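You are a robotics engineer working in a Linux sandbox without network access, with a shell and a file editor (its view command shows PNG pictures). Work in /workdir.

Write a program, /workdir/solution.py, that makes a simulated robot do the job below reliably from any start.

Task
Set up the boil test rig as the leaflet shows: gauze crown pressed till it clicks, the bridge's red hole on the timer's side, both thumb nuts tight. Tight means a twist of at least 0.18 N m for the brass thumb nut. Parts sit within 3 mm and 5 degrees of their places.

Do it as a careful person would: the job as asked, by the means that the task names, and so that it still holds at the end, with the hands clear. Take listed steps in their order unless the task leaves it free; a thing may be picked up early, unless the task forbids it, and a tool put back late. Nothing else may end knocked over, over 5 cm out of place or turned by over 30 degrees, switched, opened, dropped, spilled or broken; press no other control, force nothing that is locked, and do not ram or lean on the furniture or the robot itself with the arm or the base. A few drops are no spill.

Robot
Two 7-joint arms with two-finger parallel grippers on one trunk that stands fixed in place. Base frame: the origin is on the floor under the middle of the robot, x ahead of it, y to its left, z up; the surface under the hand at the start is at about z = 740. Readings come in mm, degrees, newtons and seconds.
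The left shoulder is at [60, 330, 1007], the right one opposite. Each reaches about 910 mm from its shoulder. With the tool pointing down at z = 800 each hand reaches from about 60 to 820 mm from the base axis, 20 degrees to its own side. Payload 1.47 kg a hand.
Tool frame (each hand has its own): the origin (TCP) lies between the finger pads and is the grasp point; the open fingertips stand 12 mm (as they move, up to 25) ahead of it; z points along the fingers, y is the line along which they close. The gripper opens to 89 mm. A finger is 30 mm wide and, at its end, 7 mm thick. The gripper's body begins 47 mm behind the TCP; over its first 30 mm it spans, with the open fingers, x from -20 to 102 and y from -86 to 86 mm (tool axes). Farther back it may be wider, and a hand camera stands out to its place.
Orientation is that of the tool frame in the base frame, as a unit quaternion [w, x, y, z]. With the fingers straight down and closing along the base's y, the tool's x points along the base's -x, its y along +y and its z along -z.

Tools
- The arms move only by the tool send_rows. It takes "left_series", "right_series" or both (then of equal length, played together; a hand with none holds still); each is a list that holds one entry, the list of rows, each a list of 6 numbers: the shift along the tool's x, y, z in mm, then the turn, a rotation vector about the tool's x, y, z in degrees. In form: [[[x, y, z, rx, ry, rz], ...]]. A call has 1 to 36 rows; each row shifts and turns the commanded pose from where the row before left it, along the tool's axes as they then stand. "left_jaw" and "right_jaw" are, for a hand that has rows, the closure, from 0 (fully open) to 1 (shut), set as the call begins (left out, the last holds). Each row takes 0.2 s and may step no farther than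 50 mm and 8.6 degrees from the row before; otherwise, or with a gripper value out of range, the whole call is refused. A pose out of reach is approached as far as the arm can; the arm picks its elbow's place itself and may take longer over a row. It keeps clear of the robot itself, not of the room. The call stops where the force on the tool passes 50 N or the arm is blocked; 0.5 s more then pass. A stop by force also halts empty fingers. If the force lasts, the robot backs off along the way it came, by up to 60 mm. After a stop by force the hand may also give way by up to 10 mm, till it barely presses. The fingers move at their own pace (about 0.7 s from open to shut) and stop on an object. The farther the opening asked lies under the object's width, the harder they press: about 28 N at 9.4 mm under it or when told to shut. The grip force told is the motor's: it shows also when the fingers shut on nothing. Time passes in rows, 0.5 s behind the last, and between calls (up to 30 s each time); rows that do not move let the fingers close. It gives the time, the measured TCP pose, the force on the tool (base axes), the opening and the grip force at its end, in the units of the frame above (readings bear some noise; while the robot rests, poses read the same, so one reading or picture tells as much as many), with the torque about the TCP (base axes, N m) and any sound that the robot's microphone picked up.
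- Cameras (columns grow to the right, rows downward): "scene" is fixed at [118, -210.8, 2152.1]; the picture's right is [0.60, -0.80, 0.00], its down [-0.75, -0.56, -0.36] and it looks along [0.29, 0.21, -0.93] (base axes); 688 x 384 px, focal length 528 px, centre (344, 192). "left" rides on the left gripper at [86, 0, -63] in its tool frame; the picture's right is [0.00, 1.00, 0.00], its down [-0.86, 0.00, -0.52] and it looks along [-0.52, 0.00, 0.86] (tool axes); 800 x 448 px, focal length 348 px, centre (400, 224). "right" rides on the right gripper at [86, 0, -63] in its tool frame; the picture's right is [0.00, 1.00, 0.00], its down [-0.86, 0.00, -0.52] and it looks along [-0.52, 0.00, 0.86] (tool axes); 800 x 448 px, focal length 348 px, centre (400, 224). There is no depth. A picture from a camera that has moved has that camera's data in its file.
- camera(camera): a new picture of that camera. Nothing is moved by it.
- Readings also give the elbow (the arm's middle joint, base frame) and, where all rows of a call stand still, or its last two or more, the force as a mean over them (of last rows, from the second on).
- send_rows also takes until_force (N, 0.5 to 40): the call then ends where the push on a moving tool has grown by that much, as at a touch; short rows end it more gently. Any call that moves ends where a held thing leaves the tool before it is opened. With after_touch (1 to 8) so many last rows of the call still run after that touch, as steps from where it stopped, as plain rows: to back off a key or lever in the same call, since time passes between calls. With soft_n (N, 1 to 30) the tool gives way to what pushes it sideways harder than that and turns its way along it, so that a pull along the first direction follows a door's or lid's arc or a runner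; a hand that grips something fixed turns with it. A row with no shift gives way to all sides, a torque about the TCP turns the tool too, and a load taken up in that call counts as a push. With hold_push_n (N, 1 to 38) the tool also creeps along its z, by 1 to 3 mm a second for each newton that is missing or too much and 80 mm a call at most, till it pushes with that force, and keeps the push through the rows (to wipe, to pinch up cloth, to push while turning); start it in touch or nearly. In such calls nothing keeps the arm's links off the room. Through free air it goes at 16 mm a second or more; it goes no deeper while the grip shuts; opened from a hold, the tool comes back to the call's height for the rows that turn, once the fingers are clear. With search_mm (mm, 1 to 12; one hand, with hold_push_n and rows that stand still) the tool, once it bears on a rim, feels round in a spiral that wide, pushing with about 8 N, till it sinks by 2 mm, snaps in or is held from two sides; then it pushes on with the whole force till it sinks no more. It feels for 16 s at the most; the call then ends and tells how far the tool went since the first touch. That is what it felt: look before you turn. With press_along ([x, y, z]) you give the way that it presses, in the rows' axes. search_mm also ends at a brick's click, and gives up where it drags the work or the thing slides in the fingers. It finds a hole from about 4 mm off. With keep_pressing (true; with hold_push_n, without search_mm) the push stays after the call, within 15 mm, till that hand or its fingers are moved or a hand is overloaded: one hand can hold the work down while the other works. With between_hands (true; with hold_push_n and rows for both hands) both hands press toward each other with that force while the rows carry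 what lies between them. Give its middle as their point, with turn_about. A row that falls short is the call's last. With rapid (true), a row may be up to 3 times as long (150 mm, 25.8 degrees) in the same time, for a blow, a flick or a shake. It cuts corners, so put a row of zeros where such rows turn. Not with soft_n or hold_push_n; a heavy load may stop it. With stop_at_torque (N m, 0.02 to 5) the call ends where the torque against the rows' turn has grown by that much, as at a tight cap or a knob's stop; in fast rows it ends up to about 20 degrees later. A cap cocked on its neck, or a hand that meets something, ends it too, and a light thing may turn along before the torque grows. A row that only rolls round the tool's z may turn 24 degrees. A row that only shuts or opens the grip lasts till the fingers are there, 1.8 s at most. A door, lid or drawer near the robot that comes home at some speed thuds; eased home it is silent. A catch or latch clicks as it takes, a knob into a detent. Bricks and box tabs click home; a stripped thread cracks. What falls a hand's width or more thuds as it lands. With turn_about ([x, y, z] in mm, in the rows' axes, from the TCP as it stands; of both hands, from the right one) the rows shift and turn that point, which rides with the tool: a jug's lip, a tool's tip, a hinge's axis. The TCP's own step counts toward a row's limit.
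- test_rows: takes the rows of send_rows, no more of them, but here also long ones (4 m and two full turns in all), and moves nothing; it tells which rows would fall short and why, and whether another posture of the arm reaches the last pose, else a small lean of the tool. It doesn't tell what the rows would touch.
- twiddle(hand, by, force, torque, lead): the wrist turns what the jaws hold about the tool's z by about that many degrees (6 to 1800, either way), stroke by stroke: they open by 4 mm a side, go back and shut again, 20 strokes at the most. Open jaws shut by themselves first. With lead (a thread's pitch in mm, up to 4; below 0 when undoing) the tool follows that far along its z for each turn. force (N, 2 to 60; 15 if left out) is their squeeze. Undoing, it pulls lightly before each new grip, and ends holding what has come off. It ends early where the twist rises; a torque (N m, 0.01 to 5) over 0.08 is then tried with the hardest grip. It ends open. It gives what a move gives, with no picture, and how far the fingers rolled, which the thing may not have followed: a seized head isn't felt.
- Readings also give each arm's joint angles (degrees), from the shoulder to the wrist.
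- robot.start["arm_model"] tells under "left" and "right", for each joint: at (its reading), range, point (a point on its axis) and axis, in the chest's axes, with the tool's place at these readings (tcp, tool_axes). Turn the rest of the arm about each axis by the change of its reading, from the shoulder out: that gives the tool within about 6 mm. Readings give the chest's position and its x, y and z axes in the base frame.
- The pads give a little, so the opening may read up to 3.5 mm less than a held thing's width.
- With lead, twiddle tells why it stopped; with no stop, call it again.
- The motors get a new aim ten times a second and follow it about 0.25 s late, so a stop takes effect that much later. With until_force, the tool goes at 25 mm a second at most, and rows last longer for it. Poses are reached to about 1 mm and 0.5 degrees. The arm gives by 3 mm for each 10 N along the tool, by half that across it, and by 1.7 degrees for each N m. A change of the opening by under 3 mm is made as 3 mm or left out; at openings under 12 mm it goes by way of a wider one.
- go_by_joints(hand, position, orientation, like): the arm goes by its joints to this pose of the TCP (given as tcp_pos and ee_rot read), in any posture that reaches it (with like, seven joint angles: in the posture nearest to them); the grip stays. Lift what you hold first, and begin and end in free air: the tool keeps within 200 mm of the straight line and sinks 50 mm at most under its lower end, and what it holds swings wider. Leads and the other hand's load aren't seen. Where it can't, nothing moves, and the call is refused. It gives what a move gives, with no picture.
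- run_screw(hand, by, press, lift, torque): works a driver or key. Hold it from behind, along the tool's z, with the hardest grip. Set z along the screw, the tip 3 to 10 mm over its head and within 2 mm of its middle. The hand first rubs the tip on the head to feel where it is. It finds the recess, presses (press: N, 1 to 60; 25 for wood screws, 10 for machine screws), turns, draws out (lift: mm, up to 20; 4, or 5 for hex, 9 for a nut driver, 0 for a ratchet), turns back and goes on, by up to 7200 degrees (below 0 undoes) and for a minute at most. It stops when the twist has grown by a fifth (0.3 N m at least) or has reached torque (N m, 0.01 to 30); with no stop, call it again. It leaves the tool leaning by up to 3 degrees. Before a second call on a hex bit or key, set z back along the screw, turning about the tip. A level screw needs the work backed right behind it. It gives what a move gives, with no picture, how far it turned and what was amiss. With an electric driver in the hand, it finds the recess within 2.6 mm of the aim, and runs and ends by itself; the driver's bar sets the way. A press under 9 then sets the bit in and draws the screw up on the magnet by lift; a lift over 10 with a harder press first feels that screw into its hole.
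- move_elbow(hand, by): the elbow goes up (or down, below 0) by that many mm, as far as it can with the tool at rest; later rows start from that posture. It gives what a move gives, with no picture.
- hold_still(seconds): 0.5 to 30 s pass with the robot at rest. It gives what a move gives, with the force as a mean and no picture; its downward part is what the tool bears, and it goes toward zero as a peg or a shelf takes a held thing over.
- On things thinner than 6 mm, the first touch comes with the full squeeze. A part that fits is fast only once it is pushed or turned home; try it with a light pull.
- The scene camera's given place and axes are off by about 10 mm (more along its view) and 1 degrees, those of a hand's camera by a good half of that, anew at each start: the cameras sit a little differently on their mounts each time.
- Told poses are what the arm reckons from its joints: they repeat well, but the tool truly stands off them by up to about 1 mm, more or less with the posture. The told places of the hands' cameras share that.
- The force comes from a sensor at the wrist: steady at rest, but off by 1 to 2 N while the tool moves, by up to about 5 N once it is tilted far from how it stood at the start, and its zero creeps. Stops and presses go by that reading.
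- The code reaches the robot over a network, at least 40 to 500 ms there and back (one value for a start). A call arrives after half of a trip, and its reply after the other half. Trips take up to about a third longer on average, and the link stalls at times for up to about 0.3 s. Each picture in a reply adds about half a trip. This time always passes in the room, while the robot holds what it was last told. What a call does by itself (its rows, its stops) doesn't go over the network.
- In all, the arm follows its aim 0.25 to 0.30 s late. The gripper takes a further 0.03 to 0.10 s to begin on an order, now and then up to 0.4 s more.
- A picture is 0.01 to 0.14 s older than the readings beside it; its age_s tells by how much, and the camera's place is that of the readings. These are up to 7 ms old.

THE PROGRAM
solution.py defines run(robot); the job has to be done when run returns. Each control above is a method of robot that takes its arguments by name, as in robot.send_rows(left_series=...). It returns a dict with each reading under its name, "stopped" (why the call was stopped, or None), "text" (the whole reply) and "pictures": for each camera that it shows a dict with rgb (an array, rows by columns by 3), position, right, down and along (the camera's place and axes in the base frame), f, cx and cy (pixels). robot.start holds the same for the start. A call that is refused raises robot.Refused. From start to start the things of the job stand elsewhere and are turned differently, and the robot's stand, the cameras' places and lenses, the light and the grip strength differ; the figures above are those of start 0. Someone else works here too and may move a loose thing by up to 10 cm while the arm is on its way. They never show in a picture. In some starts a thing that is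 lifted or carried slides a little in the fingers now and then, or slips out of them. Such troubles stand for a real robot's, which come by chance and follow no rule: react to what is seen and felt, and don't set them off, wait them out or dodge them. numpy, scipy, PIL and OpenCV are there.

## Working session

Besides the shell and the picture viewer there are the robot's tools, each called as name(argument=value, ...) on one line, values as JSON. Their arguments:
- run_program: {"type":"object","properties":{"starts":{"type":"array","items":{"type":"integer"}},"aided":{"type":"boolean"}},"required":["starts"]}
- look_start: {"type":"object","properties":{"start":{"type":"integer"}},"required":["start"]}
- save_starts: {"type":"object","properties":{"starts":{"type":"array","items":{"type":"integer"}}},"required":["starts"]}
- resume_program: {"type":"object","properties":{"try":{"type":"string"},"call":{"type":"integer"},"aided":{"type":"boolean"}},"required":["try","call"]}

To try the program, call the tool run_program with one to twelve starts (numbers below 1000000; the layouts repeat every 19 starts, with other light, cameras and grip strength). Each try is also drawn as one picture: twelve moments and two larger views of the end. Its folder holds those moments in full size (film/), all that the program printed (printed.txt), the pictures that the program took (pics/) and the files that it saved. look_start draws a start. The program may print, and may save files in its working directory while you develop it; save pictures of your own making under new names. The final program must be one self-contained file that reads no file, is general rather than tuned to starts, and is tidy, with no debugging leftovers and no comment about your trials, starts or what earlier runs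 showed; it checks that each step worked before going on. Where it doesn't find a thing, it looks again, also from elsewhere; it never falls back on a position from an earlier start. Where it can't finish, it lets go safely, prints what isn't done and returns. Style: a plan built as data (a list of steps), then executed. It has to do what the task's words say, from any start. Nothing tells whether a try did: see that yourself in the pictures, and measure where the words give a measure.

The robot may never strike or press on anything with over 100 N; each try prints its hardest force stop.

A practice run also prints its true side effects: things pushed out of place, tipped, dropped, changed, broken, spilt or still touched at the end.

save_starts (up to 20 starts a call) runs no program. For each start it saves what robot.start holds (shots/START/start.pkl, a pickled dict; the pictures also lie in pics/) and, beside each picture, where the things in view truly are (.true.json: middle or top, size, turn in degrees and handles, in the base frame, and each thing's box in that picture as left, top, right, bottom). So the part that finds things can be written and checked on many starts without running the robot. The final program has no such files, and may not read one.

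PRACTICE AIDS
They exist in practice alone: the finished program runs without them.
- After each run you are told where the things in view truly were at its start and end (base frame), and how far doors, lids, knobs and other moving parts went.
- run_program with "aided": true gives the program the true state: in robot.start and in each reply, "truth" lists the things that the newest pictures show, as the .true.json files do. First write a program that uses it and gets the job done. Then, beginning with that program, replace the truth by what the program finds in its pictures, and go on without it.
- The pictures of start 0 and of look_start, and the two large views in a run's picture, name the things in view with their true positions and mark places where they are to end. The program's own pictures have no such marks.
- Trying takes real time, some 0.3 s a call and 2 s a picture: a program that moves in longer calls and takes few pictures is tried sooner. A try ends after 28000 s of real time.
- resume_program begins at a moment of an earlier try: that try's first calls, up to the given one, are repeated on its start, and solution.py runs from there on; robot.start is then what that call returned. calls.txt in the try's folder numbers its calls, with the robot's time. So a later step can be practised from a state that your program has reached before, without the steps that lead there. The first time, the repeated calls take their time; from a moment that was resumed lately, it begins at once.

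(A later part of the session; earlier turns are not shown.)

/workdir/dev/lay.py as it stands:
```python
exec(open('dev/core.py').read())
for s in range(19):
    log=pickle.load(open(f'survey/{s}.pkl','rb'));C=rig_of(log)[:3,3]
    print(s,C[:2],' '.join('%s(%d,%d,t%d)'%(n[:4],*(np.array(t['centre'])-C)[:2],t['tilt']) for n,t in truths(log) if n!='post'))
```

```bash
cd /workdir; cat src/30_vision.py src/35_search.py; cat dev/harness.py 2>/dev/null | head -120; ls dev
```

```text
# ---------------------------------------------------------------- vision

def sample(image, uv):
    """Image values at pixel positions of any layout."""
    flat = np.ascontiguousarray(uv, np.float32).reshape(-1, 2)
    flat = np.vstack([flat, np.zeros((-len(flat) % 1024, 2), np.float32)]).reshape(-1, 1024, 2)
    if not len(flat):
        return np.zeros(uv.shape[:-1] + image.shape[2:], image.dtype)
    values = cv2.remap(image, flat, None, cv2.INTER_LINEAR).reshape(-1, *image.shape[2:])
    return values[:uv.size // 2].reshape(uv.shape[:-1] + image.shape[2:])


class Camera:
    """What has been learnt about a hand camera: how it sits on its mount, and its colour cast."""

    def __init__(self, picture, tool):
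        axes = Rotation.from_matrix(np.c_[picture["right"], picture["down"], picture["along"]]).as_matrix()
        self.mount = self.told = inverse(tool) @ pose(axes, picture["position"])
        self.wood = np.array([170.0, 135.0, 90.0])


class View:
    """One picture from a hand camera."""

    def __init__(self, picture, camera, tool, width):
        self.camera, self.tool, self.width = camera, tool, width
        self.f, self.centre = picture["f"], np.array([picture["cx"], picture["cy"]]) - .5
        self.rgb = np.ascontiguousarray(picture["rgb"][..., :3])
        self.size = np.array(self.rgb.shape[1::-1])
        self.tones = cv2.GaussianBlur(np.sqrt(self.rgb.astype(np.float32) + 8) * 20, (0, 0), .6)

    @property
    def pose(self):
        return self.tool @ self.camera.mount

    def within(self, frame):
        """The same view, with its poses given in another frame."""
        view = copy(self)
        view.tool = inverse(frame) @ self.tool
        return view

    @cached_property
    def cues(self):
        """Half-size maps of edges in eight directions and of the paints, from blurred to sharp."""
        dx, dy = (cv2.Sobel(self.tones, -1, *order, scale=1 / 8) for order in ((1, 0), (0, 1)))
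        power, double = (dx * dx + dy * dy).sum(-1), ((dx + 1j * dy) ** 2).sum(-1)
        maps = [np.maximum((double * np.exp(-2j * np.pi * k / 8)).real, 0) ** 3 / (power + 10) ** 3 for k in range(8)]
        maps = [cv2.dilate(cv2.blur(m.astype(np.float32), (2, 2)), np.ones((2, 2)))[1::2, 1::2] for m in maps]
        logs = np.log((cv2.resize(self.rgb, None, fx=.5, fy=.5, interpolation=cv2.INTER_AREA) + 6.) / (self.camera.wood + 6))
        colour = logs @ np.array([[1, -1, 0], [0, -1, 1], [1 / 3] * 3]).T
        paints = [np.exp(-(((colour - middle) / spread) ** 2).sum(-1) / 2) for middle, spread in PAINTS.values()]
        levels = []
        for size in (5, 3, 1):
            edges = np.array([cv2.GaussianBlur(cv2.dilate(m, np.ones((size, size))), (0, 0), .3 + .25 * size) for m in maps])
            levels.append((100 * np.vstack([edges - .7 * edges.mean(0), .8 * np.array(paints)])).astype(np.int8))
        return levels

    def unexplained(self, scene):
        """Half-size map of what shows neither the fingers nor a thing of the scene."""
        known = np.zeros(self.size[::-1] // 2, np.uint8)
        for shape, T in scene:
            points = self.edges(shape, T)[:, :3] if shape.backdrop else shape.skin
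            uv = (self.project(carry(T, points))[0] / 2).round().astype(int)
            known[tuple(np.clip(uv, 0, self.size // 2 - 1).T[::-1])] = 1
        known = cv2.morphologyEx(cv2.dilate(known, np.ones((3, 3))), cv2.MORPH_CLOSE, np.ones((5, 5)))
        solids = [carry(self.tool, list(product(*box.T))) for box in gripper_boxes(self.width)[:8]]
        for points in solids + [carry(T, shape.skin) for shape, T in scene if shape is SHAPES["leaflet"]]:
            uv, local = self.project(points)
            if (local[:, 2] > 10).any():
                cv2.fillConvexPoly(known, cv2.convexHull((uv[local[:, 2] > 10] / 2).astype(np.int32)), 1)
        return np.pad(known[1:-1, 1:-1] == 0, 1)

    def project(self, points):
        local = carry(inverse(self.pose), points)
        return self.f * local[..., :2] / np.maximum(local[..., 2:], 1) + self.centre, local

    def sees(self, points, scene, margin=3):
        """Which points are in the picture and not behind a finger or a (shape, pose) of the scene."""
        uv, local = self.project(points)
        seen = (local[:, 2] > 20) & (uv > margin).all(1) & (uv < self.size - 1 - margin).all(1)
        eye, back = self.pose[:3, 3], inverse(self.tool)
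        start = carry(back, points[seen])
        ray = carry(back, eye) - start
        fingers = gripper_boxes(self.width)[:8] + [[-.6], [.6]]
        seen[seen] = ~through_boxes(start + 1.5 * unit(ray), ray, fingers)
        for shape, T in scene:
            towards = carry(T, shape.middle) - eye
            near = seen & (np.linalg.norm(np.cross(unit(points - eye), towards), axis=1) < shape.radius)
            if near.any():
                back = inverse(T)
                seen[near] = ~shape.hides(carry(back, points[near]), carry(back, eye))
        return seen

    def edges(self, shape, T, scene=()):
        """The visible edge samples of a shape, in its own frame."""
        edges = shape.outline(carry(inverse(T), self.pose[:3, 3]))
        return edges[self.sees(carry(T, edges[:, :3]), [(shape, T), *scene])]

    def across(self, edges, T):
        """Pixel positions of edge samples, their normals in the picture and their depths."""
        uv, local = self.project(carry(T, edges[:, :3]))
        along = self.project(carry(T, edges[:, :3] + .1 * edges[:, 3:6]))[0] - uv
        return uv, unit(along[:, ::-1] * (1, -1)), local[:, 2]

    def match(self, edges, T, reach):
        """Looks across each edge sample for a step in the picture. Gives lines and their strength."""
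        uv, normal, depth = self.across(edges, T)
        steps = np.arange(-reach - 1, reach + 1.01, .5)
        half = edges[:, 6] * self.f / depth / 2
        half = np.where(half > 0, np.maximum(half, .9), 0)
        along = normal[:, None, ::-1] * (1, -1)
        response = 1
        for side in (1, -1):
            at = uv[:, None] + normal[:, None] * (steps + side * half[:, None])[..., None]
            step = sum(sign * sample(self.tones, at + sign * .6 * normal[:, None] + k * along)
                       for sign in (1, -1) for k in (-1, 1))
            response = response * np.sqrt(np.linalg.norm(step, axis=-1) / 4)
        left, mid, right = response[:, :-2], response[:, 1:-1], response[:, 2:]
        merit = (mid >= left) * (mid > right) * mid / (mid + 10) * np.exp(-(steps[1:-1] / reach) ** 2)
        pick = np.arange(len(uv)), merit.argmax(1)
        bend = np.minimum(left[pick] + right[pick] - 2 * mid[pick], -1e-6)
        offset = steps[1:-1][pick[1]] + np.clip(.25 * (left[pick] - right[pick]) / bend, -.25, .25)
        strength = (merit[pick] > 0) * mid[pick] ** 2 / (mid[pick] ** 2 + 5 ** 2)
        return uv + offset[:, None] * normal, normal, strength, offset

    def misfit(self, points, found, normal):
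        """Pixel distances of points from matched lines, and their gradients in the camera frame."""
        uv, local = self.project(points)
        slope = np.c_[normal * self.f, -((uv - self.centre) * normal).sum(1)] / np.maximum(local[:, 2:], 1)
        return ((uv - found) * normal).sum(1), slope, local


def fit(shape, T, views, scene=(), reaches=(5, 3, 2, 1.5), slack=(20, 20), steps=3, pivot=None):
    """Moves a pose till the shape's edges lie on those in the views.

    slack is how far (mm, degrees) the pose may be off at the pivot, for all axes alike or for each of the six.
    """
    first = T
    stiff = 1 / np.repeat(slack, 6 // len(slack)).astype(float) ** 2
    middle = shape.middle if pivot is None else carry(inverse(T), pivot)
    for reach in reaches:
        lines = [(view, edges[:, :3], *view.match(edges, T, reach)[:3])
                 for view in views for edges in [view.edges(shape, T, scene)] if len(edges)]
        for _ in range(steps):
            centre = carry(T, middle)
            gone = np.r_[centre - carry(first, middle), turn_of(T[:3, :3] @ first[:3, :3].T)]
            H, g = np.diag(stiff), stiff * gone
            for view, points, found, normal, strength in lines:
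                points = carry(T, points)
                error, slope, _ = view.misfit(points, found, normal)
                slope = slope @ view.pose[:3, :3].T
                J = np.c_[slope, np.radians(np.cross(points - centre, slope))]
                weight = strength / (1 + (error / (.35 * reach)) ** 2) ** 2
                H, g = H + J.T @ (J * weight[:, None]), g + J.T @ (weight * error)
            step = -np.linalg.solve(H, g)
            T = shift(step[:3]) @ swing(turn_by(step[3:]), centre) @ T
    return T


def support(shape, T, views, scene=()):
    """The share of the visible edge samples that the views bear out, and their number; those in a heap count once."""
    good = count = 0
    for view in views:
        edges = view.edges(shape, T, scene)
        if len(edges):
            _, _, strength, offset = view.match(edges, T, 1.5)
            uv, local = view.project(carry(T, edges[:, :3]))
            weight = 1 / cKDTree(uv).query_ball_point(uv, .45 * shape.gap * view.f / local[:, 2], return_length=True)
            good, count = good + weight @ (strength * np.exp(-(offset / .9) ** 2)), count + weight.sum()
    return good / (count + 10), count


def calibrate(views, sightings, height=None):
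    """Finds a camera's mount, and the plate's pose, from where the plate appeared in each view."""
    camera, points = views[0].camera, SHAPES["plate"].edges[::25, :3]
    pixels = [view.project(carry(T, points))[0] for view, T in zip(views, sightings)]
    shown = [((uv > 0) & (uv < view.size)).all(1) for view, uv in zip(views, pixels)]

    def adopt(x):
        camera.mount = camera.told @ pose(turn_by(x[3:6]), x[:3])
        return pose(spin(Z, x[9]), (x[6], x[7], x[8] if height is None else height))

    def errors(x):
        world = carry(adopt(x), points)
        misses = [(view.project(world)[0] - uv)[mask].ravel() / 4 for view, uv, mask in zip(views, pixels, shown)]
        return np.concatenate(misses + [x[:3] / 6, x[3:6] / .4])

    first = np.r_[np.zeros(6), sightings[0][:3, 3], turn_of(sightings[0][:3, :3])[2]]
    return adopt(least_squares(errors, first).x)


# ---------------------------------------------------------------- searching

# Rounds of a search: sharpness of the cues, how far poses are shaken, trials for each pose, poses kept.
CLIMB = ((0, 8, 12, 150), (0, 6, 12, 90), (1, 5, 20, 60), (1, 4, 20, 40), (2, 3, 30, 20), (2, 2, 30, 12), (2, 1.5, 30, 6))
FAINTNESS = {"stand": .78}    # thin wires show less clearly than edges do


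def middles_of(shape, poses):
    return poses[..., :3, :3] @ shape.middle + poses[..., :3, 3]


def settle(shape, poses):
    """Lowers or raises poses till they touch the ground."""
    points = shape.hull @ poses[..., :3, :3].swapaxes(-1, -2) + poses[..., None, :3, 3]
    return shift(np.multiply.outer((ground(points) - points[..., 2]).max(-1), Z)) @ poses


def spots_in(lo, hi, gap=8):
    return np.stack(np.meshgrid(*(spaced(a, b, gap) for a, b in zip(lo, hi))), -1).reshape(-1, len(lo))


def guesses(name, spots, tilts):
    """Poses in which a thing can rest with its middle over the spots, flat or over the board's edge."""
    shape, period = SHAPES[name], RESTS[name][1]
    spots = np.c_[spots, np.zeros(len(spots))]
    sides = np.c_[BOARD[0] - spots[:, :2], spots[:, :2] - BOARD[1]]
    for tilt in tilts:
        span = period if tilt in (0, 180) else 360
        yaws = spaced(0, span, np.degrees(min(12 / shape.radius, .35))) if span else np.zeros(1)
        flat = spin(Z, yaws) @ spin(Y, tilt)
        cases = [(flat, spots, ground(spots))]
        for side, outward in enumerate((-X, -Y, X, Y)):
            near = spots[(sides.argmax(1) == side) & (np.abs(sides[:, side]) < .7 * shape.radius)]
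            cases += [(spin(np.cross(Z, outward), lean) @ flat, near, BENCH_Z) for lean in (12, 26)]
        for R, at, floor in cases:
            low = ((shape.hull - shape.middle) @ R[:, 2].T).min(0)
            middles = at[:, None] + np.multiply.outer(np.reshape(floor, (-1, 1)) - low, Z)
            yield pose(R, middles - R @ shape.middle).reshape(-1, 4, 4)


class Search:
    """Looks for a shape in some views, leaving aside what the things of a scene explain."""

    def __init__(self, name, views, scene=()):
        self.name, self.shape, self.views, self.scene = name, SHAPES[name], views, scene
        self.twins = TWINS.get(name, np.eye(4)[None])
        self.masks = [view.unexplained(scene) for view in views]

    def rate(self, poses, level, samples=48):
        """How well each of many poses suits the views' cues."""
        total, count = np.zeros((2, 2, len(poses)))
        for view, mask in zip(self.views, self.masks):
            middles, local = view.project(middles_of(self.shape, poses))
            border = view.f * self.shape.radius / np.maximum(local[:, 2:], 1) / 2
            shown = np.flatnonzero(((middles > -border) & (middles < view.size + border)).all(1) & (local[:, 2] > 40))
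            for part in np.array_split(shown, len(shown) * samples // 50000 + 1):
                M = (inverse(view.pose) @ poses[part]).astype(np.float32)
                bearing = -np.einsum("nij,ni->nj", M[:, :3, :3], local[part]) @ BEARINGS.T
                rows = self.shape.looks[bearing.argmax(1), :samples].transpose(0, 2, 1)
                p, d = M[:, :3, :3] @ rows[:, :3] + M[:, :3, 3:], M[:, :3, :3] @ rows[:, 3:6]
                x, y = p[:, 0] / np.maximum(p[:, 2], 1), p[:, 1] / np.maximum(p[:, 2], 1)
                way = np.arctan2(d[:, 1] - y * d[:, 2], d[:, 0] - x * d[:, 2]) * (8 / np.pi) + 12.5
                channel = np.where(rows[:, 6] < 0, way.astype(np.int32) % 8, 8 + rows[:, 6].astype(np.int32))
                u, v = (np.clip(a * (view.f / 2) + (c / 2 + .25), 0, n - 1).astype(np.int32)
                        for a, c, n in zip((x, y), view.centre.tolist(), mask.shape[::-1]))
                pixel = v * mask.shape[1] + u
                usable = mask.ravel()[pixel]
                values = view.cues[level].ravel()[channel * mask.size + pixel]
                for kind, used in enumerate((usable & (channel < 8), usable & (channel >= 8))):
                    total[kind, part] += (values * used).mean(1) / 100
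                    count[kind, part] += used.mean(1)
        edges, colour = total[0] / (count[0] + .1 * len(self.views) ** .7), (total[1] + .004) / (count[1] + .02)
        return edges * np.minimum(.15 + 2.5 * colour, .85 + .4 * colour) if any(self.shape.paint) else edges

    def leaders(self, poses, scores, count, gap):
        """The best poses, no two of which are alike, and not all at one place."""
        poses = poses[np.argsort(-scores)[:60 * count]]
        keys = np.c_[middles_of(self.shape, poses), poses[:, :3, 2] * self.shape.radius,
                     poses[:, :3, 0] * self.shape.radius * min(RESTS[self.name][1], 180) / 360]
        tree, free, picks = cKDTree(keys), np.ones(len(keys), bool), []
        while free.any() and len(picks) < count:
            picks.append(free.argmax())
            free[tree.query_ball_point(keys[picks[-1]], gap)] = False
            elsewhere = np.linalg.norm(keys[:, :3] - keys[picks[-1], :3], axis=1) > self.shape.radius
            if (~elsewhere[picks]).sum() > count / 3 and (free & elsewhere).any():
                free &= elsewhere
        return poses[picks]

    def fittest(self, trials, level, count, gap):
        """Of each row of trial poses the best one, and of these the leaders."""
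        scores = self.rate(trials.reshape(-1, 4, 4), level).reshape(trials.shape[:2])
        return self.leaders(trials[np.arange(len(trials)), scores.argmax(1)], scores.max(1), count, gap)

    def climb(self, poses, grounded):
        """Shakes rough poses towards better ones, and keeps the best few."""
        dice = np.random.default_rng(0)
        for level, stray, tries, count in CLIMB:
            middles = middles_of(self.shape, poses)[:, None]
            shake = dice.normal(0, stray, (len(poses), tries, 6)) * dice.random((len(poses), tries, 1))
            shake[:, 0] = 0
            R = turn_by(np.degrees(shake[..., 3:] / self.shape.radius).reshape(-1, 3)).reshape(-1, tries, 3, 3)
            trials = shift(middles + shake[..., :3]) @ pose(R) @ shift(-middles) @ poses[:, None]
            if grounded and level == 0:
                trials = settle(self.shape, trials)
            poses = self.fittest(trials, level, count, stray + 1)
            if level == 1:
                poses = self.fittest(poses[:, None] @ self.twins, level, count, stray + 1)
        return poses

    def belief(self, T):
        """How well the views bear out a pose, by edges and colours."""
        both = support(self.shape, T, self.views, self.scene)[0] + self.rate(T[None], 2)[0]
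        return both / 2 / FAINTNESS.get(self.name, 1)

    def evidence(self, T):
        """How many edge samples speak for a pose beyond chance, and a little more if it is upright."""
        share, count = support(self.shape, T, self.views, self.scene)
        return (share - .2) * (count + 10) * (1 + .08 * T[2, 2] * np.sign(share - .2))

    def choose(self, *poses):
        """Of some poses at one place the one with the most evidence, and the belief in it, unless others explain it."""
        T = max(poses, key=self.evidence)
        return T, min(self.belief(T), self.rate(T[None], 2)[0] + .2)

    def polish(self, T):
        """Fits a pose closely. A thing on level ground stands exactly flat."""
        T = fit(self.shape, T, self.views, self.scene, (3, 2, 1.5), (3, 4), 2)
        upright = Z * np.sign(T[2, 2])
        flat = swing(turn_onto(T[:3, 2], upright), middles_of(self.shape, T)) @ T
        flat = settle(self.shape, flat)
        middle = middles_of(self.shape, flat)
        if angle(T[:3, 2], upright) < 10 and abs(middle[2] - middles_of(self.shape, T)[2]) < 5:
            flat = fit(self.shape, flat, self.views, self.scene, (3, 2, 1.5), (3, 3, .03, .01, .01, 4), 2)
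            if self.belief(flat) > self.belief(T) - (.08 if angle(T[:3, 2], upright) < 4 else .02):
                return flat
        return T

    def best(self, batches, grounded=True, gap=10):
        """The best pose that grows out of batches of rough ones, with the belief in it."""
        poses = np.vstack([poses[np.argsort(-self.rate(poses, 0, 12))[:len(poses) // 25 + 200]] for poses in batches])
        poses = self.climb(self.leaders(poses, self.rate(poses, 0), 300, gap), grounded)
        T = max((fit(self.shape, T, self.views, self.scene, (3, 2, 1.5), (3, 4), 2) for T in poses), key=self.belief)
        halves = [max(half, key=self.evidence) for half in np.array_split(T @ self.twins, 2) if len(half)]
        return self.choose(*map(self.polish, halves))

    def near(self, T, grounded=True):
        """The best pose close to one that is roughly known."""
        middle, dice = middles_of(self.shape, T), np.random.default_rng(1)
        R = turn_by(dice.normal(0, min(15, 500 / self.shape.radius), (3000, 3)))
        poses = shift(middle + dice.normal(0, 5, (3000, 3))) @ pose(R) @ shift(-middle) @ T
        return self.choose(self.best([poses], False, 4)[0], self.polish(T))


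# ================= dev harness
import pickle as _pk, time as _tm, traceback as _tb, sys as _sys, os as _os, re as _re
np.set_printoptions(precision=1,suppress=True,linewidth=250)
_log=open('log.txt','w');_S=dict(n=0,depth=0,t0=_tm.time(),pics=[],job=None,t=0,truth=None,sup=[])
_NAMES={'cream heat pad':'pad','blue burner cup':'cup','black felt wick':'wick','tall mesh pot stand':'stand','tapered test pot':'pot','vented test pot lid':'lid','half windscreen':'screen','square post':'post','thermometer bridge':'bridge','blue dial thermometer':'blue','red dial thermometer':'red','yellow timer':'timer','gauze crown':'crown','brass thumb nut':'nut'}
def _say(*a): _log.write(_re.sub(r'(?<=\S) +',' ',('%4d %s'%(_S['n'],' '*_S['depth'])+' '.join(map(str,a)))).replace('[ ','[')+'\n');_log.flush()
_print=print
def print(*a):
    _say('PRINT',*a)
    if a[0]!='Done:': _print(*[str(x)[:160] for x in a])
    _S.setdefault('said',[]).append(a)
    if _S['said'][-4:]==[a]*4: raise KeyboardInterrupt
def _vec(T): return np.r_[T[:3,3],turn_of(T[:3,:3])]
def _err(name,T):
    s=SHAPES[name].skin;c=carry(_S['job'].arms[0].rig@T,(s.min(0)+s.max(0))/2);ts=[t for t in _S['truth'] or [] if _NAMES.get(t['name'])==name]
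    if not ts: return ''
    t=min(ts,key=lambda t:np.linalg.norm(c-t['centre']));return 'err%s t%.0f/%d'%((c-t['centre']).round(1),angle(T[:3,2],Z),t['tilt'])
def _fmt(v):
    if isinstance(v,np.ndarray): return str(_vec(v)) if v.shape==(4,4) else str(v) if v.size<9 else 'arr%s'%(v.shape,)
    if isinstance(v,(float,np.floating)): return '%.2f'%v
    if isinstance(v,(tuple,list)): return '('+' '.join(_fmt(x) for x in v[:8])+')'
    n=type(v).__name__
    if n=='Thing': return '<%s %s t%.0f>'%(v.name,v.middle.round(1),angle(v.pose[:3,2],Z))
    if n=='Arm': return v.hand
    if n=='Step': return repr(v.text[:14])
    if n=='Move':
        R=(inverse(v.thing.pose)@v.take)[:3,:3]
        return 'Move(%s %s c%.1f w%.0f p%.0f lean%.0f/%.0f %s)'%(v.arm.hand,v.thing.name,v.cost,v.width,np.degrees(np.arctan2(-R[2,0],-R[2,2])),angle(v.take[:3,2],-Z),angle(v.leave[:3,2],-Z),'seat' if v.seats else 'STAGE')
    return n if n in('View','Job','Search','Shape') else str(v)
class _Proxy:
    def __init__(s,r): s.r=r;s.start=r.start;s.Refused=r.Refused
    def __getattr__(s,name):
        def call(**kw):
            _S['n']+=1
            try: r=getattr(s.r,name)(**kw)
            except s.r.Refused as e: _say('REFUSED',name,e);raise
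            _S['t']=r.get('time',_S['t'])
            if name=='camera':
                h=kw['camera'];a=[a for a in _S['job'].arms if a.hand==h][0];p=dict(r['pictures'][h]);p.pop('rgb');_S['truth']=r.get('truth')
                _S['pics'].append(dict(n=_S['n'],hand=h,pic=p,truth=r.get('truth'),tool=a.tool,width=a.width,rig=a.rig,mount=a.camera.mount,wood=a.camera.wood,load=a.load and a.load.name,hold=a.hold,things=[(t.name,t.pose,t.loose) for t in _S['job'].things]))
                return r
            h=_S['h']=kw.get('hand') or ('left' if 'left_series' in kw else 'right' if 'right_series' in kw else _S['h']);a=[a for a in _S['job'].arms if a.hand==h][0]
            extra=[_re.sub(r' \((left|right) hand\): the force on the tool changed by as much.*',' TOUCH',x)[:400] for x in r['text'].split('\n') if x and not x.startswith(('left_','right_','chest','time')) and 'joints allow a turn' not in x]
            opts={k:(np.round(v,2) if k!='hand' else v) for k,v in kw.items() if 'series' not in k and k not in('position','orientation','like','press_along','hand')}
            if h+'_tcp_pos' in r and (opts.keys()-{h+'_jaw'} or extra or r['stopped'] or len(kw.get(h+'_series',[[]])[0])<2 or VERBOSE):
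                _say('.',h[0],name.replace('send_rows',''),*['%s=%s'%kv for kv in opts.items()],'p',carry(inverse(a.rig),r[h+'_tcp_pos']).round(1),'F',np.array(r[h+'_contact_force']),'w',r[h+'_grip_width'],r[h+'_grasp_force'],*extra,*(['STOPPED=',r['stopped'],'T',r[h+'_ft_torque']] if name=='twiddle' else []),*(['J',r[h+'_joint angles']] if VERBOSE else []))
            return r
        return call
def _trace(cls,name,before=False,post=None):
    f=getattr(cls,name,None)
    if f is None: return
    def g(*a,**k):
        args=' '.join(_fmt(x) for x in a[1:])
        if before: _say('>',name,args,'[%.0fs/%.0fs]'%(_S['t'],_tm.time()-_S['t0']))
        _S['depth']+=1;_S['sup']=[];r=None
        try: r=f(*a,**k)
        finally:
            _S['depth']-=1
            if not before or r is not None or post: _say('<',name,'' if before or post else args,_fmt(r) if r is not None and type(r).__name__!='View' else '',post(*a) if post else '',*_S['sup'][:7]);_S['sup']=[]
        return r
    setattr(cls,name,g)
_support=support
def support(shape,T,views,scene=()):
    r=_support(shape,T,views,scene);f=_sys._getframe(1)
    while f.f_code.co_name.startswith('<'): f=f.f_back
    if f.f_code.co_name in('take','calibrate'): _say('support','%.2f/%d'%r,_vec(T)[:3])
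    elif f.f_code.co_name not in('belief','best'): _S['sup'].append('%.2f'%r[0]+('/%d'%r[1])*(not _S['sup']))
    return r
VERBOSE=False;RESUME=None;STOP=None
for _n in 'do take lay insert survey review tighten press'.split(): _trace(Job,_n,True)
_trace(Job,'calibrate',True,lambda j,a:'%s %s'%(_vec(a.rig),_vec(inverse(a.camera.told)@a.camera.mount)))
_trace(Job,'locate',False,lambda j,t:_fmt(t)+_err(t.name,t.pose))
_trace(Job,'examine',False,lambda j,t,v:'')
_trace(Job,'inspect',False,lambda j,a,**k:'%s %s'%(_vec(inverse(a.hold)),_err(a.load.name,a.tool@a.hold)))
_trace(Job,'check',False,lambda j,a,t,s:_fmt(t)+' off %.1f %.1f '%apart(nearest_alike(t.name,s.pose,t.pose),t.pose)+_err(t.name,t.pose))
for _n in 'seat_of lower catch'.split(): _trace(Job,_n,False,lambda *a:'')
_sw=Job.swing_to
def _swing(job,arm,goal,*a,**k):
    try: return _sw(job,arm,goal,*a,**k)
    except Trouble: _say('SWING FAILED goal',_vec(goal),'at',_vec(arm.tool),'J',arm.reading('joint angles'),'want',arm.solve(goal[None],30)[0][0],arm.reply['text'][:300].replace('\n',' | '));raise
Job.swing_to=_swing
def _checkpoint(job,k):
    _pk.dump(dict(k=k,n=_S['n'],things=[(t.name,t.pose,t.loose,t.clicked) for t in job.things],arms=[dict({f:getattr(a,f) for f in('rig','zero','pivots','axes','tip')},mount=a.camera.mount,wood=a.camera.wood,reply={x:y for x,y in a.reply.items() if x!='pictures'}) for a in job.arms]),open('ck%d.pkl'%k,'wb'))
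    _pk.dump(_S['pics'],open('pics.pkl','wb'));_say('CHECKPOINT',k)
_init=Job.__init__
def _newinit(s,robot):
    _S['job']=s
    if RESUME: robot.start=_pk.load(open('/workdir/shots/0/start.pkl','rb'))
    _init(s,robot)
Job.__init__=_newinit
_survey=Job.survey
def _newsurvey(job):
    if not RESUME:
        _survey(job);_say(*[_fmt(t) for t in job.things[3:]]);return True
    c=_pk.load(open('/workdir/runs/'+RESUME,'rb'));_S['n']=c['n'];_S['k0']=c['k']
    job.things=[Thing(*t) for t in c['things']]
    for a,d in zip(job.arms,c['arms']):
        a.camera.mount=d.pop('mount');a.camera.wood=d.pop('wood');a.__dict__.update(d)
    return True
_unfold=Job.unfold
Job.unfold=lambda job: RESUME or _unfold(job)
Job.survey=_newsurvey
_do=Job.do
def _newdo(job,step):
    k=PLAN.index(step)
    if k<_S.get('k0',0): return
    _checkpoint(job,k)
    if k==STOP: raise KeyboardInterrupt
    return _do(job,step)
Job.do=_newdo
_run=run
def run(robot):
    try: _run(_Proxy(robot))
    except KeyboardInterrupt: pass
    except BaseException: _say(_tb.format_exc());_print('EXC',_tb.format_exc()[-300:])
    _pk.dump(_S['pics'],open('pics.pkl','wb'));_print('calls',_S['n'],'sim %.0f real %.0f cpu %.0f'%(_S['t'],_tm.time()-_S['t0'],_tm.process_time()))
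ba.py
bel.py
build.sh
cal2.npy
cal_s0.npy
cal_s1.npy
cal_s10.npy
cal_s11.npy
cal_s12.npy
cal_s13.npy
cal_s14.npy
cal_s15.npy
cal_s16.npy
cal_s17.npy
cal_s18.npy
cal_s2.npy
cal_s3.npy
cal_s4.npy
cal_s5.npy
cal_s6.npy
cal_s7.npy
cal_s8.npy
cal_s9.npy
chk.py
clouds.pkl
core.py
det
det.py
det2.py
det3.py
dims.py
ed.py
harness.py
kin.py
lay.py
lg.sh
moves.py
ortho.py
plan.py
rig_s0.npy
rig_s1.npy
rig_s10.npy
rig_s11.npy
rig_s12.npy
rig_s13.npy
rig_s14.npy
rig_s15.npy
rig_s16.npy
rig_s17.npy
rig_s18.npy
rig_s2.npy
rig_s3.npy
rig_s4.npy
rig_s5.npy
rig_s6.npy
rig_s7.npy
rig_s8.npy
rig_s9.npy
sheet.py
t.py
t1.py
xlib.py
```

```bash
cd /workdir; cat dev/core.py dev/plan.py dev/ed.py dev/lg.sh dev/build.sh; python3 dev/lay.py | head -40
```

```text
import glob,pickle,time,sys,os,json
for _f in sorted(glob.glob('/workdir/src/*.py')): exec(compile(open(_f).read(),_f,'exec'))
np.set_printoptions(precision=2,suppress=True,linewidth=170)
def tool_of(state,h):
    q=state[h+'_ee_rot'];return pose(Rotation.from_quat([*q[1:],q[0]]).as_matrix(),state[h+'_tcp_pos'])
def load(path,cal=None):
    log=pickle.load(open(path,'rb'));cams={l['hand']:Camera(l['pic'],tool_of(l['state'],l['hand'])) for l in log[:2]}
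    if cal is not None:
        for c,v in zip(cams.values(),cal): c.mount=c.told@pose(turn_by(v[3:]),v[:3])
    vs=[View(l['pic'],cams[l['hand']],Camera(l['pic'],np.eye(4)).told@inverse(cams[l['hand']].told),l['state'][l['hand']+'_grip_width']) for l in log]
    for v,l in zip(vs,log): v.name=l['name'];v.hand=l['hand']
    return vs,cams,log
def vec(T): return np.r_[T[:3,3],turn_of(T[:3,:3])]
def overlay(view,things,box=None,sc=3,scene=(),pad=12,size=None,label=''):
    P=[]
    for shape,T in things:
        e=view.edges(shape,T,scene)
        if len(e):
            _,_,st,off=view.match(e,T,1.5);P.append(np.c_[view.project(carry(T,e[:,:3]))[0],st*np.exp(-(off/.9)**2)])
    P=np.vstack(P) if P else np.zeros((0,3))
    if box is None:
        uv=np.vstack([view.project(carry(T,s.skin))[0] for s,T in things]);c=(uv.min(0)+uv.max(0))/2;h=np.ptp(uv,axis=0).max()/2+pad
        box=(*(c-h),*(c+h))
        if size: sc=size/(2*h)
    w,h=int(round((box[2]-box[0])*sc)),int(round((box[3]-box[1])*sc))
    im=cv2.warpAffine(view.rgb[:,:,::-1].copy(),np.array([[sc,0,-box[0]*sc],[0,sc,-box[1]*sc]],float),(w,h),flags=cv2.INTER_CUBIC)
    im=(255*(im/255.)**.75).astype('u1')
    for u,v,g in P: cv2.circle(im,(int(16*(u-box[0])*sc),int(16*(v-box[1])*sc)),12,(0,255,0) if g>.4 else (0,0,255),-1,cv2.LINE_AA,4)
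    cv2.putText(im,label,(2,11),0,.4,(0,255,255),1)
    return im
def grid(ims,cols,out='/tmp/a.png'):
    h=max(i.shape[0] for i in ims);w=max(i.shape[1] for i in ims)
    ims=[np.pad(i,((0,h-i.shape[0]),(0,w-i.shape[1]),(0,0))) for i in ims]
    while len(ims)%cols: ims.append(ims[0]*0)
    cv2.imwrite(out,np.vstack([np.hstack(ims[i:i+cols]) for i in range(0,len(ims),cols)]))
NAMES={'cream heat pad':'pad','blue burner cup':'cup','black felt wick':'wick','tall mesh pot stand':'stand','tapered test pot':'pot','vented test pot lid':'lid','half windscreen':'screen','square post':'post','thermometer bridge':'bridge','blue dial thermometer':'blue','red dial thermometer':'red','yellow timer':'timer','gauze crown':'crown','brass thumb nut':'nut'}
def truths(log):
    out={}
    for l in log:
        for t in l['truth'] or []: out[(NAMES.get(t['name'],t['name']),tuple(t['centre']))]=t
    return [(k[0],t) for k,t in sorted(out.items())]
def ortho(view,T,ra,rb,sc,step=10,gamma=.7,lines=True):
    """picture on the xy plane of T; columns = x, rows = y"""
    A,B=np.meshgrid(np.arange(ra[0],ra[1],1/sc),np.arange(rb[0],rb[1],1/sc))
    uv=view.project(carry(T,np.stack([A,B,0*A],-1)))[0].astype('f4')
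    im=cv2.remap(np.ascontiguousarray(view.rgb[:,:,::-1]),uv,None,cv2.INTER_CUBIC)
    im=(255*(im/255.)**gamma).astype('u1')
    if not lines: return im
    ov=im.copy()
    for t in range(-(-ra[0]//step)*step,ra[1],step): cv2.line(ov,(int((t-ra[0])*sc),0),(int((t-ra[0])*sc),9999),(0,255,0),1)
    for t in range(-(-rb[0]//step)*step,rb[1],step): cv2.line(ov,(0,int((t-rb[0])*sc)),(9999,int((t-rb[0])*sc)),(0,255,0),1)
    im=cv2.addWeighted(im,.8,ov,.2,0);g2=step*(1 if step*sc>34 else 2)
    for t in range(-(-ra[0]//g2)*g2,ra[1],g2): cv2.putText(im,str(t),(int((t-ra[0])*sc)+1,10),0,.35,(0,255,255),1)
    for t in range(-(-rb[0]//g2)*g2,rb[1],g2): cv2.putText(im,str(t),(0,int((t-rb[0])*sc)-1),0,.35,(0,255,255),1)
    return im
def refine_dims(builder,p,groups,reaches=(2,1.5,1.5,1.2,1.2),sigma=1.,slack=(5,5)):
    """groups: list of [T, views, scene]; joint fit of dims and poses"""
    keys=list(p);x=np.array([p[k] for k in keys],float);x0=x.copy();n=len(x)
    for reach in reaches:
        sh=builder(**dict(zip(keys,x)));alt=[]
        for i in range(n):
            for d in (.003,-.003):
                a=builder(**dict(zip(keys,x+d*np.eye(n)[i])))
                if a.edges.shape==sh.edges.shape and a.walls.shape==sh.walls.shape: alt.append((a,d));break
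        Hs=np.eye(n)/sigma**2;gs=(x-x0)/sigma**2;back=[];sup=[]
        for g in groups:
            T,views,scene=g;H=np.zeros((n+6,n+6));b=np.zeros(n+6);H[n:,n:]=np.diag(1/np.repeat(slack,6//len(slack)).astype(float)**2)
            for v in views:
                eye=carry(inverse(T),v.pose[:3,3]);E=sh.outline(eye);m=v.sees(carry(T,E[:,:3]),[(sh,T),*scene])
                if not m.any():continue
                found,normal,st,off=v.match(E[m],T,reach);P=carry(T,E[m,:3]);err,sl,_=v.misfit(P,found,normal);sl=sl@v.pose[:3,:3].T
                J=[]
                for a,d in alt:
                    A=a.outline(eye);J.append((((A[m,:3]-E[m,:3])@T[:3,:3].T)*sl).sum(1)/d if A.shape==E.shape else 0*err)
                J=np.c_[np.array(J).T,sl,np.radians(np.cross(P-T[:3,3],sl))];w=st/(1+(err/(.5*reach))**2)**2
                H+=J.T@(J*w[:,None]);b+=J.T@(w*err);sup.append(st*np.exp(-(off/.9)**2))
            Di=np.linalg.inv(H[n:,n:]);Hs+=H[:n,:n]-H[:n,n:]@Di@H[n:,:n];gs+=b[:n]-H[:n,n:]@Di@b[n:];back.append((Di,H[n:,:n],b[n:]))
        dx=-1.4*np.linalg.solve(Hs,gs);x+=dx
        for g,(Di,B,b) in zip(groups,back):
            s=-Di@(b+B@dx);g[0]=shift(s[:3])@swing(turn_by(s[3:]),g[0][:3,3])@g[0]
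    print('support %.3f'%np.concatenate(sup).mean(),{k:round(float(v),2) for k,v in zip(keys,x)})
    return dict(zip(keys,x))
def rig_of(log):
    posts=[t['centre'] for l in log for t in l['truth'] or [] if t['name']=='square post'][:2]
    return shift([posts[0][0]+85,max(p[1] for p in posts)+255,762])
def percal(vs,C,names,height=762,hands=('left','right'),report=False):
    sh=SHAPES['plate'];out=[]
    for h in hands:
        pv=[v for v in vs if v.hand==h and v.name in names]
        for it in range(2):
            Ts=[max((fit(sh,shift(d)@C,[v],reaches=(3,2,1.5),slack=(2,.3)) for d in([0,0,0],[1.5,0,0],[-1.5,0,0],[0,1.5,0],[0,-1.5,0])[:5 if it==0 else 1]),key=lambda T:support(sh,T,[v])) for v in pv]
            sup=[support(sh,T,[v])[0] for v,T in zip(pv,Ts)]
            C1=calibrate(pv,Ts,height)
            if it==0:C=C1
        if report: print(h,vec(C1),vec(pv[0].camera.mount),np.array(sup),np.array([support(sh,C1,[v])[0] for v in pv]))
        out.append(np.r_[vec(pv[0].camera.mount),vec(C1)])
    return np.array(out)

def rigload(path,cal):
    """views in the rig frame"""
    cal=np.load(cal);vs,cams,log=load(path,cal[:,:6])
    for v in vs:
        c=cal[int(v.hand=='right'),6:];B=inverse(pose(turn_by(c[3:]),c[:3]));v.tool=B@v.tool
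    C=rig_of(log)[:3,3];tr=[(n,dict(t,centre=np.array(t['centre'])-C)) for n,t in truths(log)]
    return vs,tr
def survey(s): return rigload(f'survey/{s}.pkl',f'dev/rig_s{s}.npy')
def true_pose(n,t):
    """pose of an upright part from truth"""
    R=spin(Z,t['yaw']+90);m=bbox(n)
    return pose(R,t['centre']-R@m)
def best_fit(sh,Ts,views,scene=(),**kw): return max((fit(sh,T,views,scene,**kw) for T in Ts),key=lambda T:support(sh,T,views,scene)[0])
def set_wood(vs):
    g=np.stack(np.meshgrid(np.arange(-220,85,5),np.arange(-370,370,5),[-10]),-1).reshape(-1,3);g=g[(abs(g[:,1])>135)|(g[:,0]<-160)]
    for v in vs[:2]: v.camera.wood=np.median(sample(v.rgb,v.project(g[v.sees(g,())])[0]),0)

def bbox(n): return (SHAPES[n].skin.min(0)+SHAPES[n].skin.max(0))/2
def runpics(run):
    """views of a dev run by call number; each has .rec (load, hold, things, truth)"""
    run=glob.glob(f'/workdir/runs/{run}*')[0];recs=pickle.load(open(run+'/pics.pkl','rb'));files=sorted(glob.glob(run+'/pics/*_[lr]*.png'),key=lambda f:int(os.path.basename(f).split('_')[0]))[-len(recs):]
    class D(dict):
        def __missing__(s,n):
            r,f=[(r,f) for r,f in zip(recs,files) if r['n']==n][0];c=Camera(r['pic'],r['rig']@r['tool']);c.mount=r['mount'];c.wood=r['wood'];tool=r['tool']
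            if int(os.path.basename(run)[:3])<12:
                M,B={'right':([81.53,-2.65,-69.05,-24.65,-23.67,87.51],[.76,-.74,.32,.05,.05,-.27]),'left':([88.71,1.06,-65.96,-24.6,-24.8,87.39],[.31,-.16,-.03,-.13,.01,.16])}[r['hand']]
                c.mount=pose(turn_by(M[3:]),M[:3]);tool=pose(turn_by(B[3:]),B[:3])@tool
            v=View(dict(r['pic'],rgb=cv2.imread(f)[:,:,::-1]),c,tool,r['width']);v.rec=r;v.file=f;s[n]=v;return v
    d=D();d.recs=recs;return d
def scene_of(v,*but): return [(SHAPES[n],T) for n,T,l in v.rec['things'] if n not in but]
def thing_of(v,name,near=None): return min((T for n,T,l in v.rec['things'] if n==name),key=lambda T:0 if near is None else np.linalg.norm(T[:3,3]-near))
def full(v,things,scene=(),sc=1,label=''): return overlay(v,things,(0,0,800,448),sc,scene,label=label)
exec(open('dev/core.py').read())
def job_of(s):
    class Rb: start=pickle.load(open(f'shots/{s}/start.pkl','rb'))
    j=Job(Rb);C=rig_of(pickle.load(open(f'survey/{s}.pkl','rb')))
    for a in j.arms: a.rig=C
    j.things=[Thing("plate", np.eye(4), False), Thing("board", np.eye(4), False)]+[Thing(n,T,n!='leaflet') for n,T,b in pickle.load(open(f'dev/det/det{s}.pkl','rb'))]
    return j
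def pitch_of(T,tool):
    R=(inverse(T)@tool)[:3,:3];return np.degrees(np.arctan2(-R[2,0],-R[2,2]))
if __name__=='__main__':
  for s in eval(sys.argv[1]):
    j=job_of(s);out=[];t=time.time()
    for step in PLAN:
        c=[x for x in j.things if x.name==step.part and x.loose]
        x=min(c,key=lambda x:len(c)>1 and j.link(x,*j.ends(x,step),True).cost);o=step.part[:3]+':'
        for _ in range(3 if len(sys.argv)<3 or step.part in sys.argv[2:] else 0):
            try: m=j.plan(x,step)
            except Trouble: o+='NONE%s'%[[int(np.isfinite(a[0]).sum()) for a in e] for e in j.ends(x,step)];break
            o+='%s%.0f/p%d'%(m.arm.hand[0],m.cost,round(pitch_of(x.pose,m.take)))
            if m.seats: break
            x.pose=m.leave@inverse(m.take)@x.pose;o+='w%d>'%m.width
        if len(o)>4: out.append(o)
        x.pose=step.pose;x.loose=False
    print(s,'%ds'%(time.time()-t),*out,flush=True)
def sub(p,a,b):
    p='/workdir/src/'+p if '/' not in p else p
    import glob
    p=glob.glob(p+'*')[0]
    s=open(p).read();assert s.count(a)==1,(p,a,s.count(a));open(p,'w').write(s.replace(a,b))
#!/bin/bash
# dev/lg.sh RUN FROM TO : log between calls
awk -v a=$2 -v b=$3 '$1>=a && $1<=b' /workdir/runs/$1/log.txt | grep -v "examine\|CHECKPOINT\|seat_of" | cut -c1-${4:-200}
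#!/bin/bash
# dev build: src + harness + extra python lines given as arguments
cd /workdir; cat src/*.py dev/harness.py > solution.py; for l in "$@"; do echo "$l" >> solution.py; done; python3 -m py_compile solution.py && rm -rf __pycache__
0 [665.  50.] blue(-53,-366,t90) brid(-130,0,t0) crow(-59,243,t0) cup(-246,284,t19) lid(-217,-346,t0) nut(-185,80,t0) pad(-241,367,t19) pot(-187,-223,t0) red(56,-340,t1) scre(25,-212,t0) scre(111,251,t9) stan(-49,339,t0) time(-185,-107,t0) wick(-162,360,t0)
1 [615. 100.] blue(-44,-291,t90) brid(-130,0,t0) crow(-132,186,t0) cup(-203,387,t26) lid(-182,-300,t0) nut(-215,-19,t0) nut(-177,264,t0) pad(-237,124,t21) pot(-251,-184,t16) red(-36,-345,t88) scre(75,268,t9) scre(143,-233,t90) stan(-85,300,t0) time(-203,-371,t0) wick(-117,387,t34)
2 [665.   0.] blue(4,-301,t90) brid(-130,0,t0) crow(-66,169,t0) cup(-182,273,t0) lid(-194,-334,t0) nut(-241,72,t25) nut(-227,-112,t0) pad(-182,185,t0) pot(-194,-191,t0) red(56,-340,t1) scre(43,-210,t0) scre(128,304,t7) stan(-67,328,t0) time(-33,-374,t0) wick(-218,392,t25)
3 [665. -50.] blue(6,-370,t90) brid(-130,0,t0) crow(-182,236,t0) cup(-92,379,t0) lid(-225,-330,t0) nut(-217,66,t0) pad(-218,134,t0) pot(-150,-193,t0) red(57,-340,t1) scre(65,-255,t10) scre(81,179,t10) stan(-81,198,t0) time(-195,-48,t0) wick(-10,367,t0)
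4 [ 665. -100.] blue(-9,-340,t1) brid(-130,0,t0) crow(-82,255,t0) cup(-246,284,t19) lid(-215,-322,t0) nut(-222,-91,t0) nut(-195,45,t0) pad(-200,163,t0) pot(-216,-176,t0) red(57,-340,t1) scre(14,-236,t0) scre(44,243,t0) stan(-26,402,t14) time(-115,-390,t34) wick(-185,401,t18)
5 [ 565. -100.] blue(-57,-399,t90) brid(-130,0,t0) crow(-57,398,t17) cup(-189,307,t0) lid(-205,-281,t0) nut(-224,-89,t0) nut(-161,228,t0) pad(-236,139,t22) pot(-207,-179,t0) red(57,-340,t1) scre(80,237,t7) scre(81,-230,t0) stan(-52,302,t0) time(-92,-392,t19) wick(-37,221,t0)
6 [615.  50.] blue(-43,-347,t95) brid(-130,0,t0) crow(-58,161,t0) cup(-120,400,t17) lid(-205,-322,t0) nut(-248,162,t0) pad(-178,168,t0) pot(-151,-183,t0) red(56,-340,t1) scre(51,283,t0) scre(126,-77,t0) stan(-91,287,t0) time(-119,-371,t0) wick(-244,366,t22)
7 [615. -50.] blue(-9,-340,t1) brid(-130,0,t0) crow(-57,178,t0) cup(-1,358,t0) lid(-182,-361,t0) nut(-220,-59,t0) nut(-168,196,t0) pad(-168,287,t0) pot(-198,-179,t0) red(85,-383,t87) scre(25,-228,t0) scre(59,224,t0) stan(-85,300,t0) time(-99,-215,t0) wick(-124,372,t0)
8 [565.   0.] blue(-9,-340,t1) brid(-130,0,t0) crow(-204,61,t0) cup(-182,273,t0) lid(-162,-357,t0) nut(-31,-243,t0) nut(-27,175,t0) pad(-203,142,t0) pot(-235,-137,t22) red(-150,-282,t82) scre(18,303,t0) scre(22,-171,t0) stan(-85,300,t0) test(0,0,t0) time(-115,-146,t0) wick(-239,374,t30)
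9 [ 565. -100.] blue(-12,-315,t90) brid(-130,0,t0) crow(-91,204,t0) cup(-182,273,t0) lid(-166,-295,t0) nut(-196,97,t0) pad(-202,189,t0) pot(-195,-401,t15) red(57,-340,t1) scre(40,-220,t0) scre(40,250,t0) stan(-65,319,t0) time(-88,-196,t0) wick(-207,400,t18)
10 [715. -50.] blue(-29,-281,t90) brid(-130,0,t0) crow(-80,247,t0) cup(-182,273,t0) lid(-172,-353,t0) nut(-206,103,t0) pad(-190,200,t0) pot(-217,-143,t0) red(57,-340,t1) scre(37,256,t0) scre(108,-157,t8) stan(-86,371,t0) time(-53,-195,t0) wick(-243,347,t24)
11 [665.  50.] blue(31,-226,t180) brid(-117,28,t0) crow(-208,33,t0) cup(-109,399,t18) lid(-217,-295,t0) nut(-195,-45,t0) nut(-175,221,t0) pad(-241,175,t19) pot(-214,-143,t0) red(56,-340,t1) scre(42,-221,t0) scre(63,199,t0) stan(-29,296,t0) time(-41,-173,t0) wick(-243,302,t24)
12 [ 665. -100.] blue(-67,-368,t90) brid(-126,23,t0) crow(-32,177,t0) cup(-206,322,t0) lid(-170,-342,t0) nut(-217,77,t0) pad(-222,152,t0) pot(-188,-179,t0) red(56,-340,t1) scre(31,-195,t0) scre(114,263,t8) stan(-85,300,t0) time(-75,-185,t0) wick(-124,374,t0)
13 [615.  50.] blue(-9,-340,t1) brid(-130,0,t0) crow(-51,386,t25) cup(-221,264,t0) lid(-153,-309,t0) nut(-179,113,t0) pad(-182,185,t0) pot(-226,-139,t0) red(-33,-257,t82) scre(72,205,t0) scre(97,-189,t10) stan(-41,222,t0) time(-134,-386,t25) wick(-239,350,t29)
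14 [565. -50.] blue(2,-314,t90) brid(-130,0,t0) crow(-178,386,t25) cup(-223,281,t0) lid(-203,-322,t0) nut(-248,191,t0) nut(-219,-22,t0) pad(-182,185,t0) pot(-174,-190,t0) red(57,-340,t1) scre(68,242,t0) scre(99,-185,t8) stan(-88,240,t0) test(0,0,t0) time(-92,-196,t0) wick(-10,365,t0)
15 [ 565. -100.] blue(-9,-340,t1) brid(-123,6,t0) crow(-174,223,t0) cup(-224,61,t0) lid(-205,-336,t0) nut(-18,263,t0) pad(-240,141,t19) pot(-153,-175,t0) red(-39,-260,t82) scre(50,-181,t0) scre(85,279,t7) stan(-96,378,t0) time(-64,-175,t0) wick(-237,295,t34)
16 [565. -50.] blue(-30,-315,t90) brid(-130,0,t0) crow(-88,190,t0) cup(-206,283,t0) lid(-207,-367,t0) nut(-248,134,t0) pad(-160,187,t0) pot(-174,-190,t0) red(-210,-279,t88) scre(59,251,t0) scre(108,-207,t8) stan(-57,284,t0) time(-201,-121,t0) wick(-186,394,t23)
17 [615.   0.] blue(-24,-309,t79) brid(-130,0,t0) crow(-46,187,t0) cup(-180,292,t0) lid(-182,-300,t0) nut(-228,-67,t0) nut(-195,45,t0) pad(-182,185,t0) pot(-216,-185,t0) red(58,-340,t1) scre(75,-226,t0) scre(151,306,t90) stan(-58,316,t0) time(-174,-372,t0) wick(-195,113,t0)
18 [615.  50.] blue(-42,-419,t180) brid(-130,0,t0) crow(-246,253,t17) cup(-73,396,t19) lid(-166,-361,t0) nut(-240,-52,t28) nut(-221,83,t0) pad(-1,208,t0) pot(-120,-173,t0) red(57,-340,t1) scre(54,-228,t0) scre(139,239,t47) stan(-231,361,t14) time(-246,-105,t18) wick(-195,160,t0)
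```

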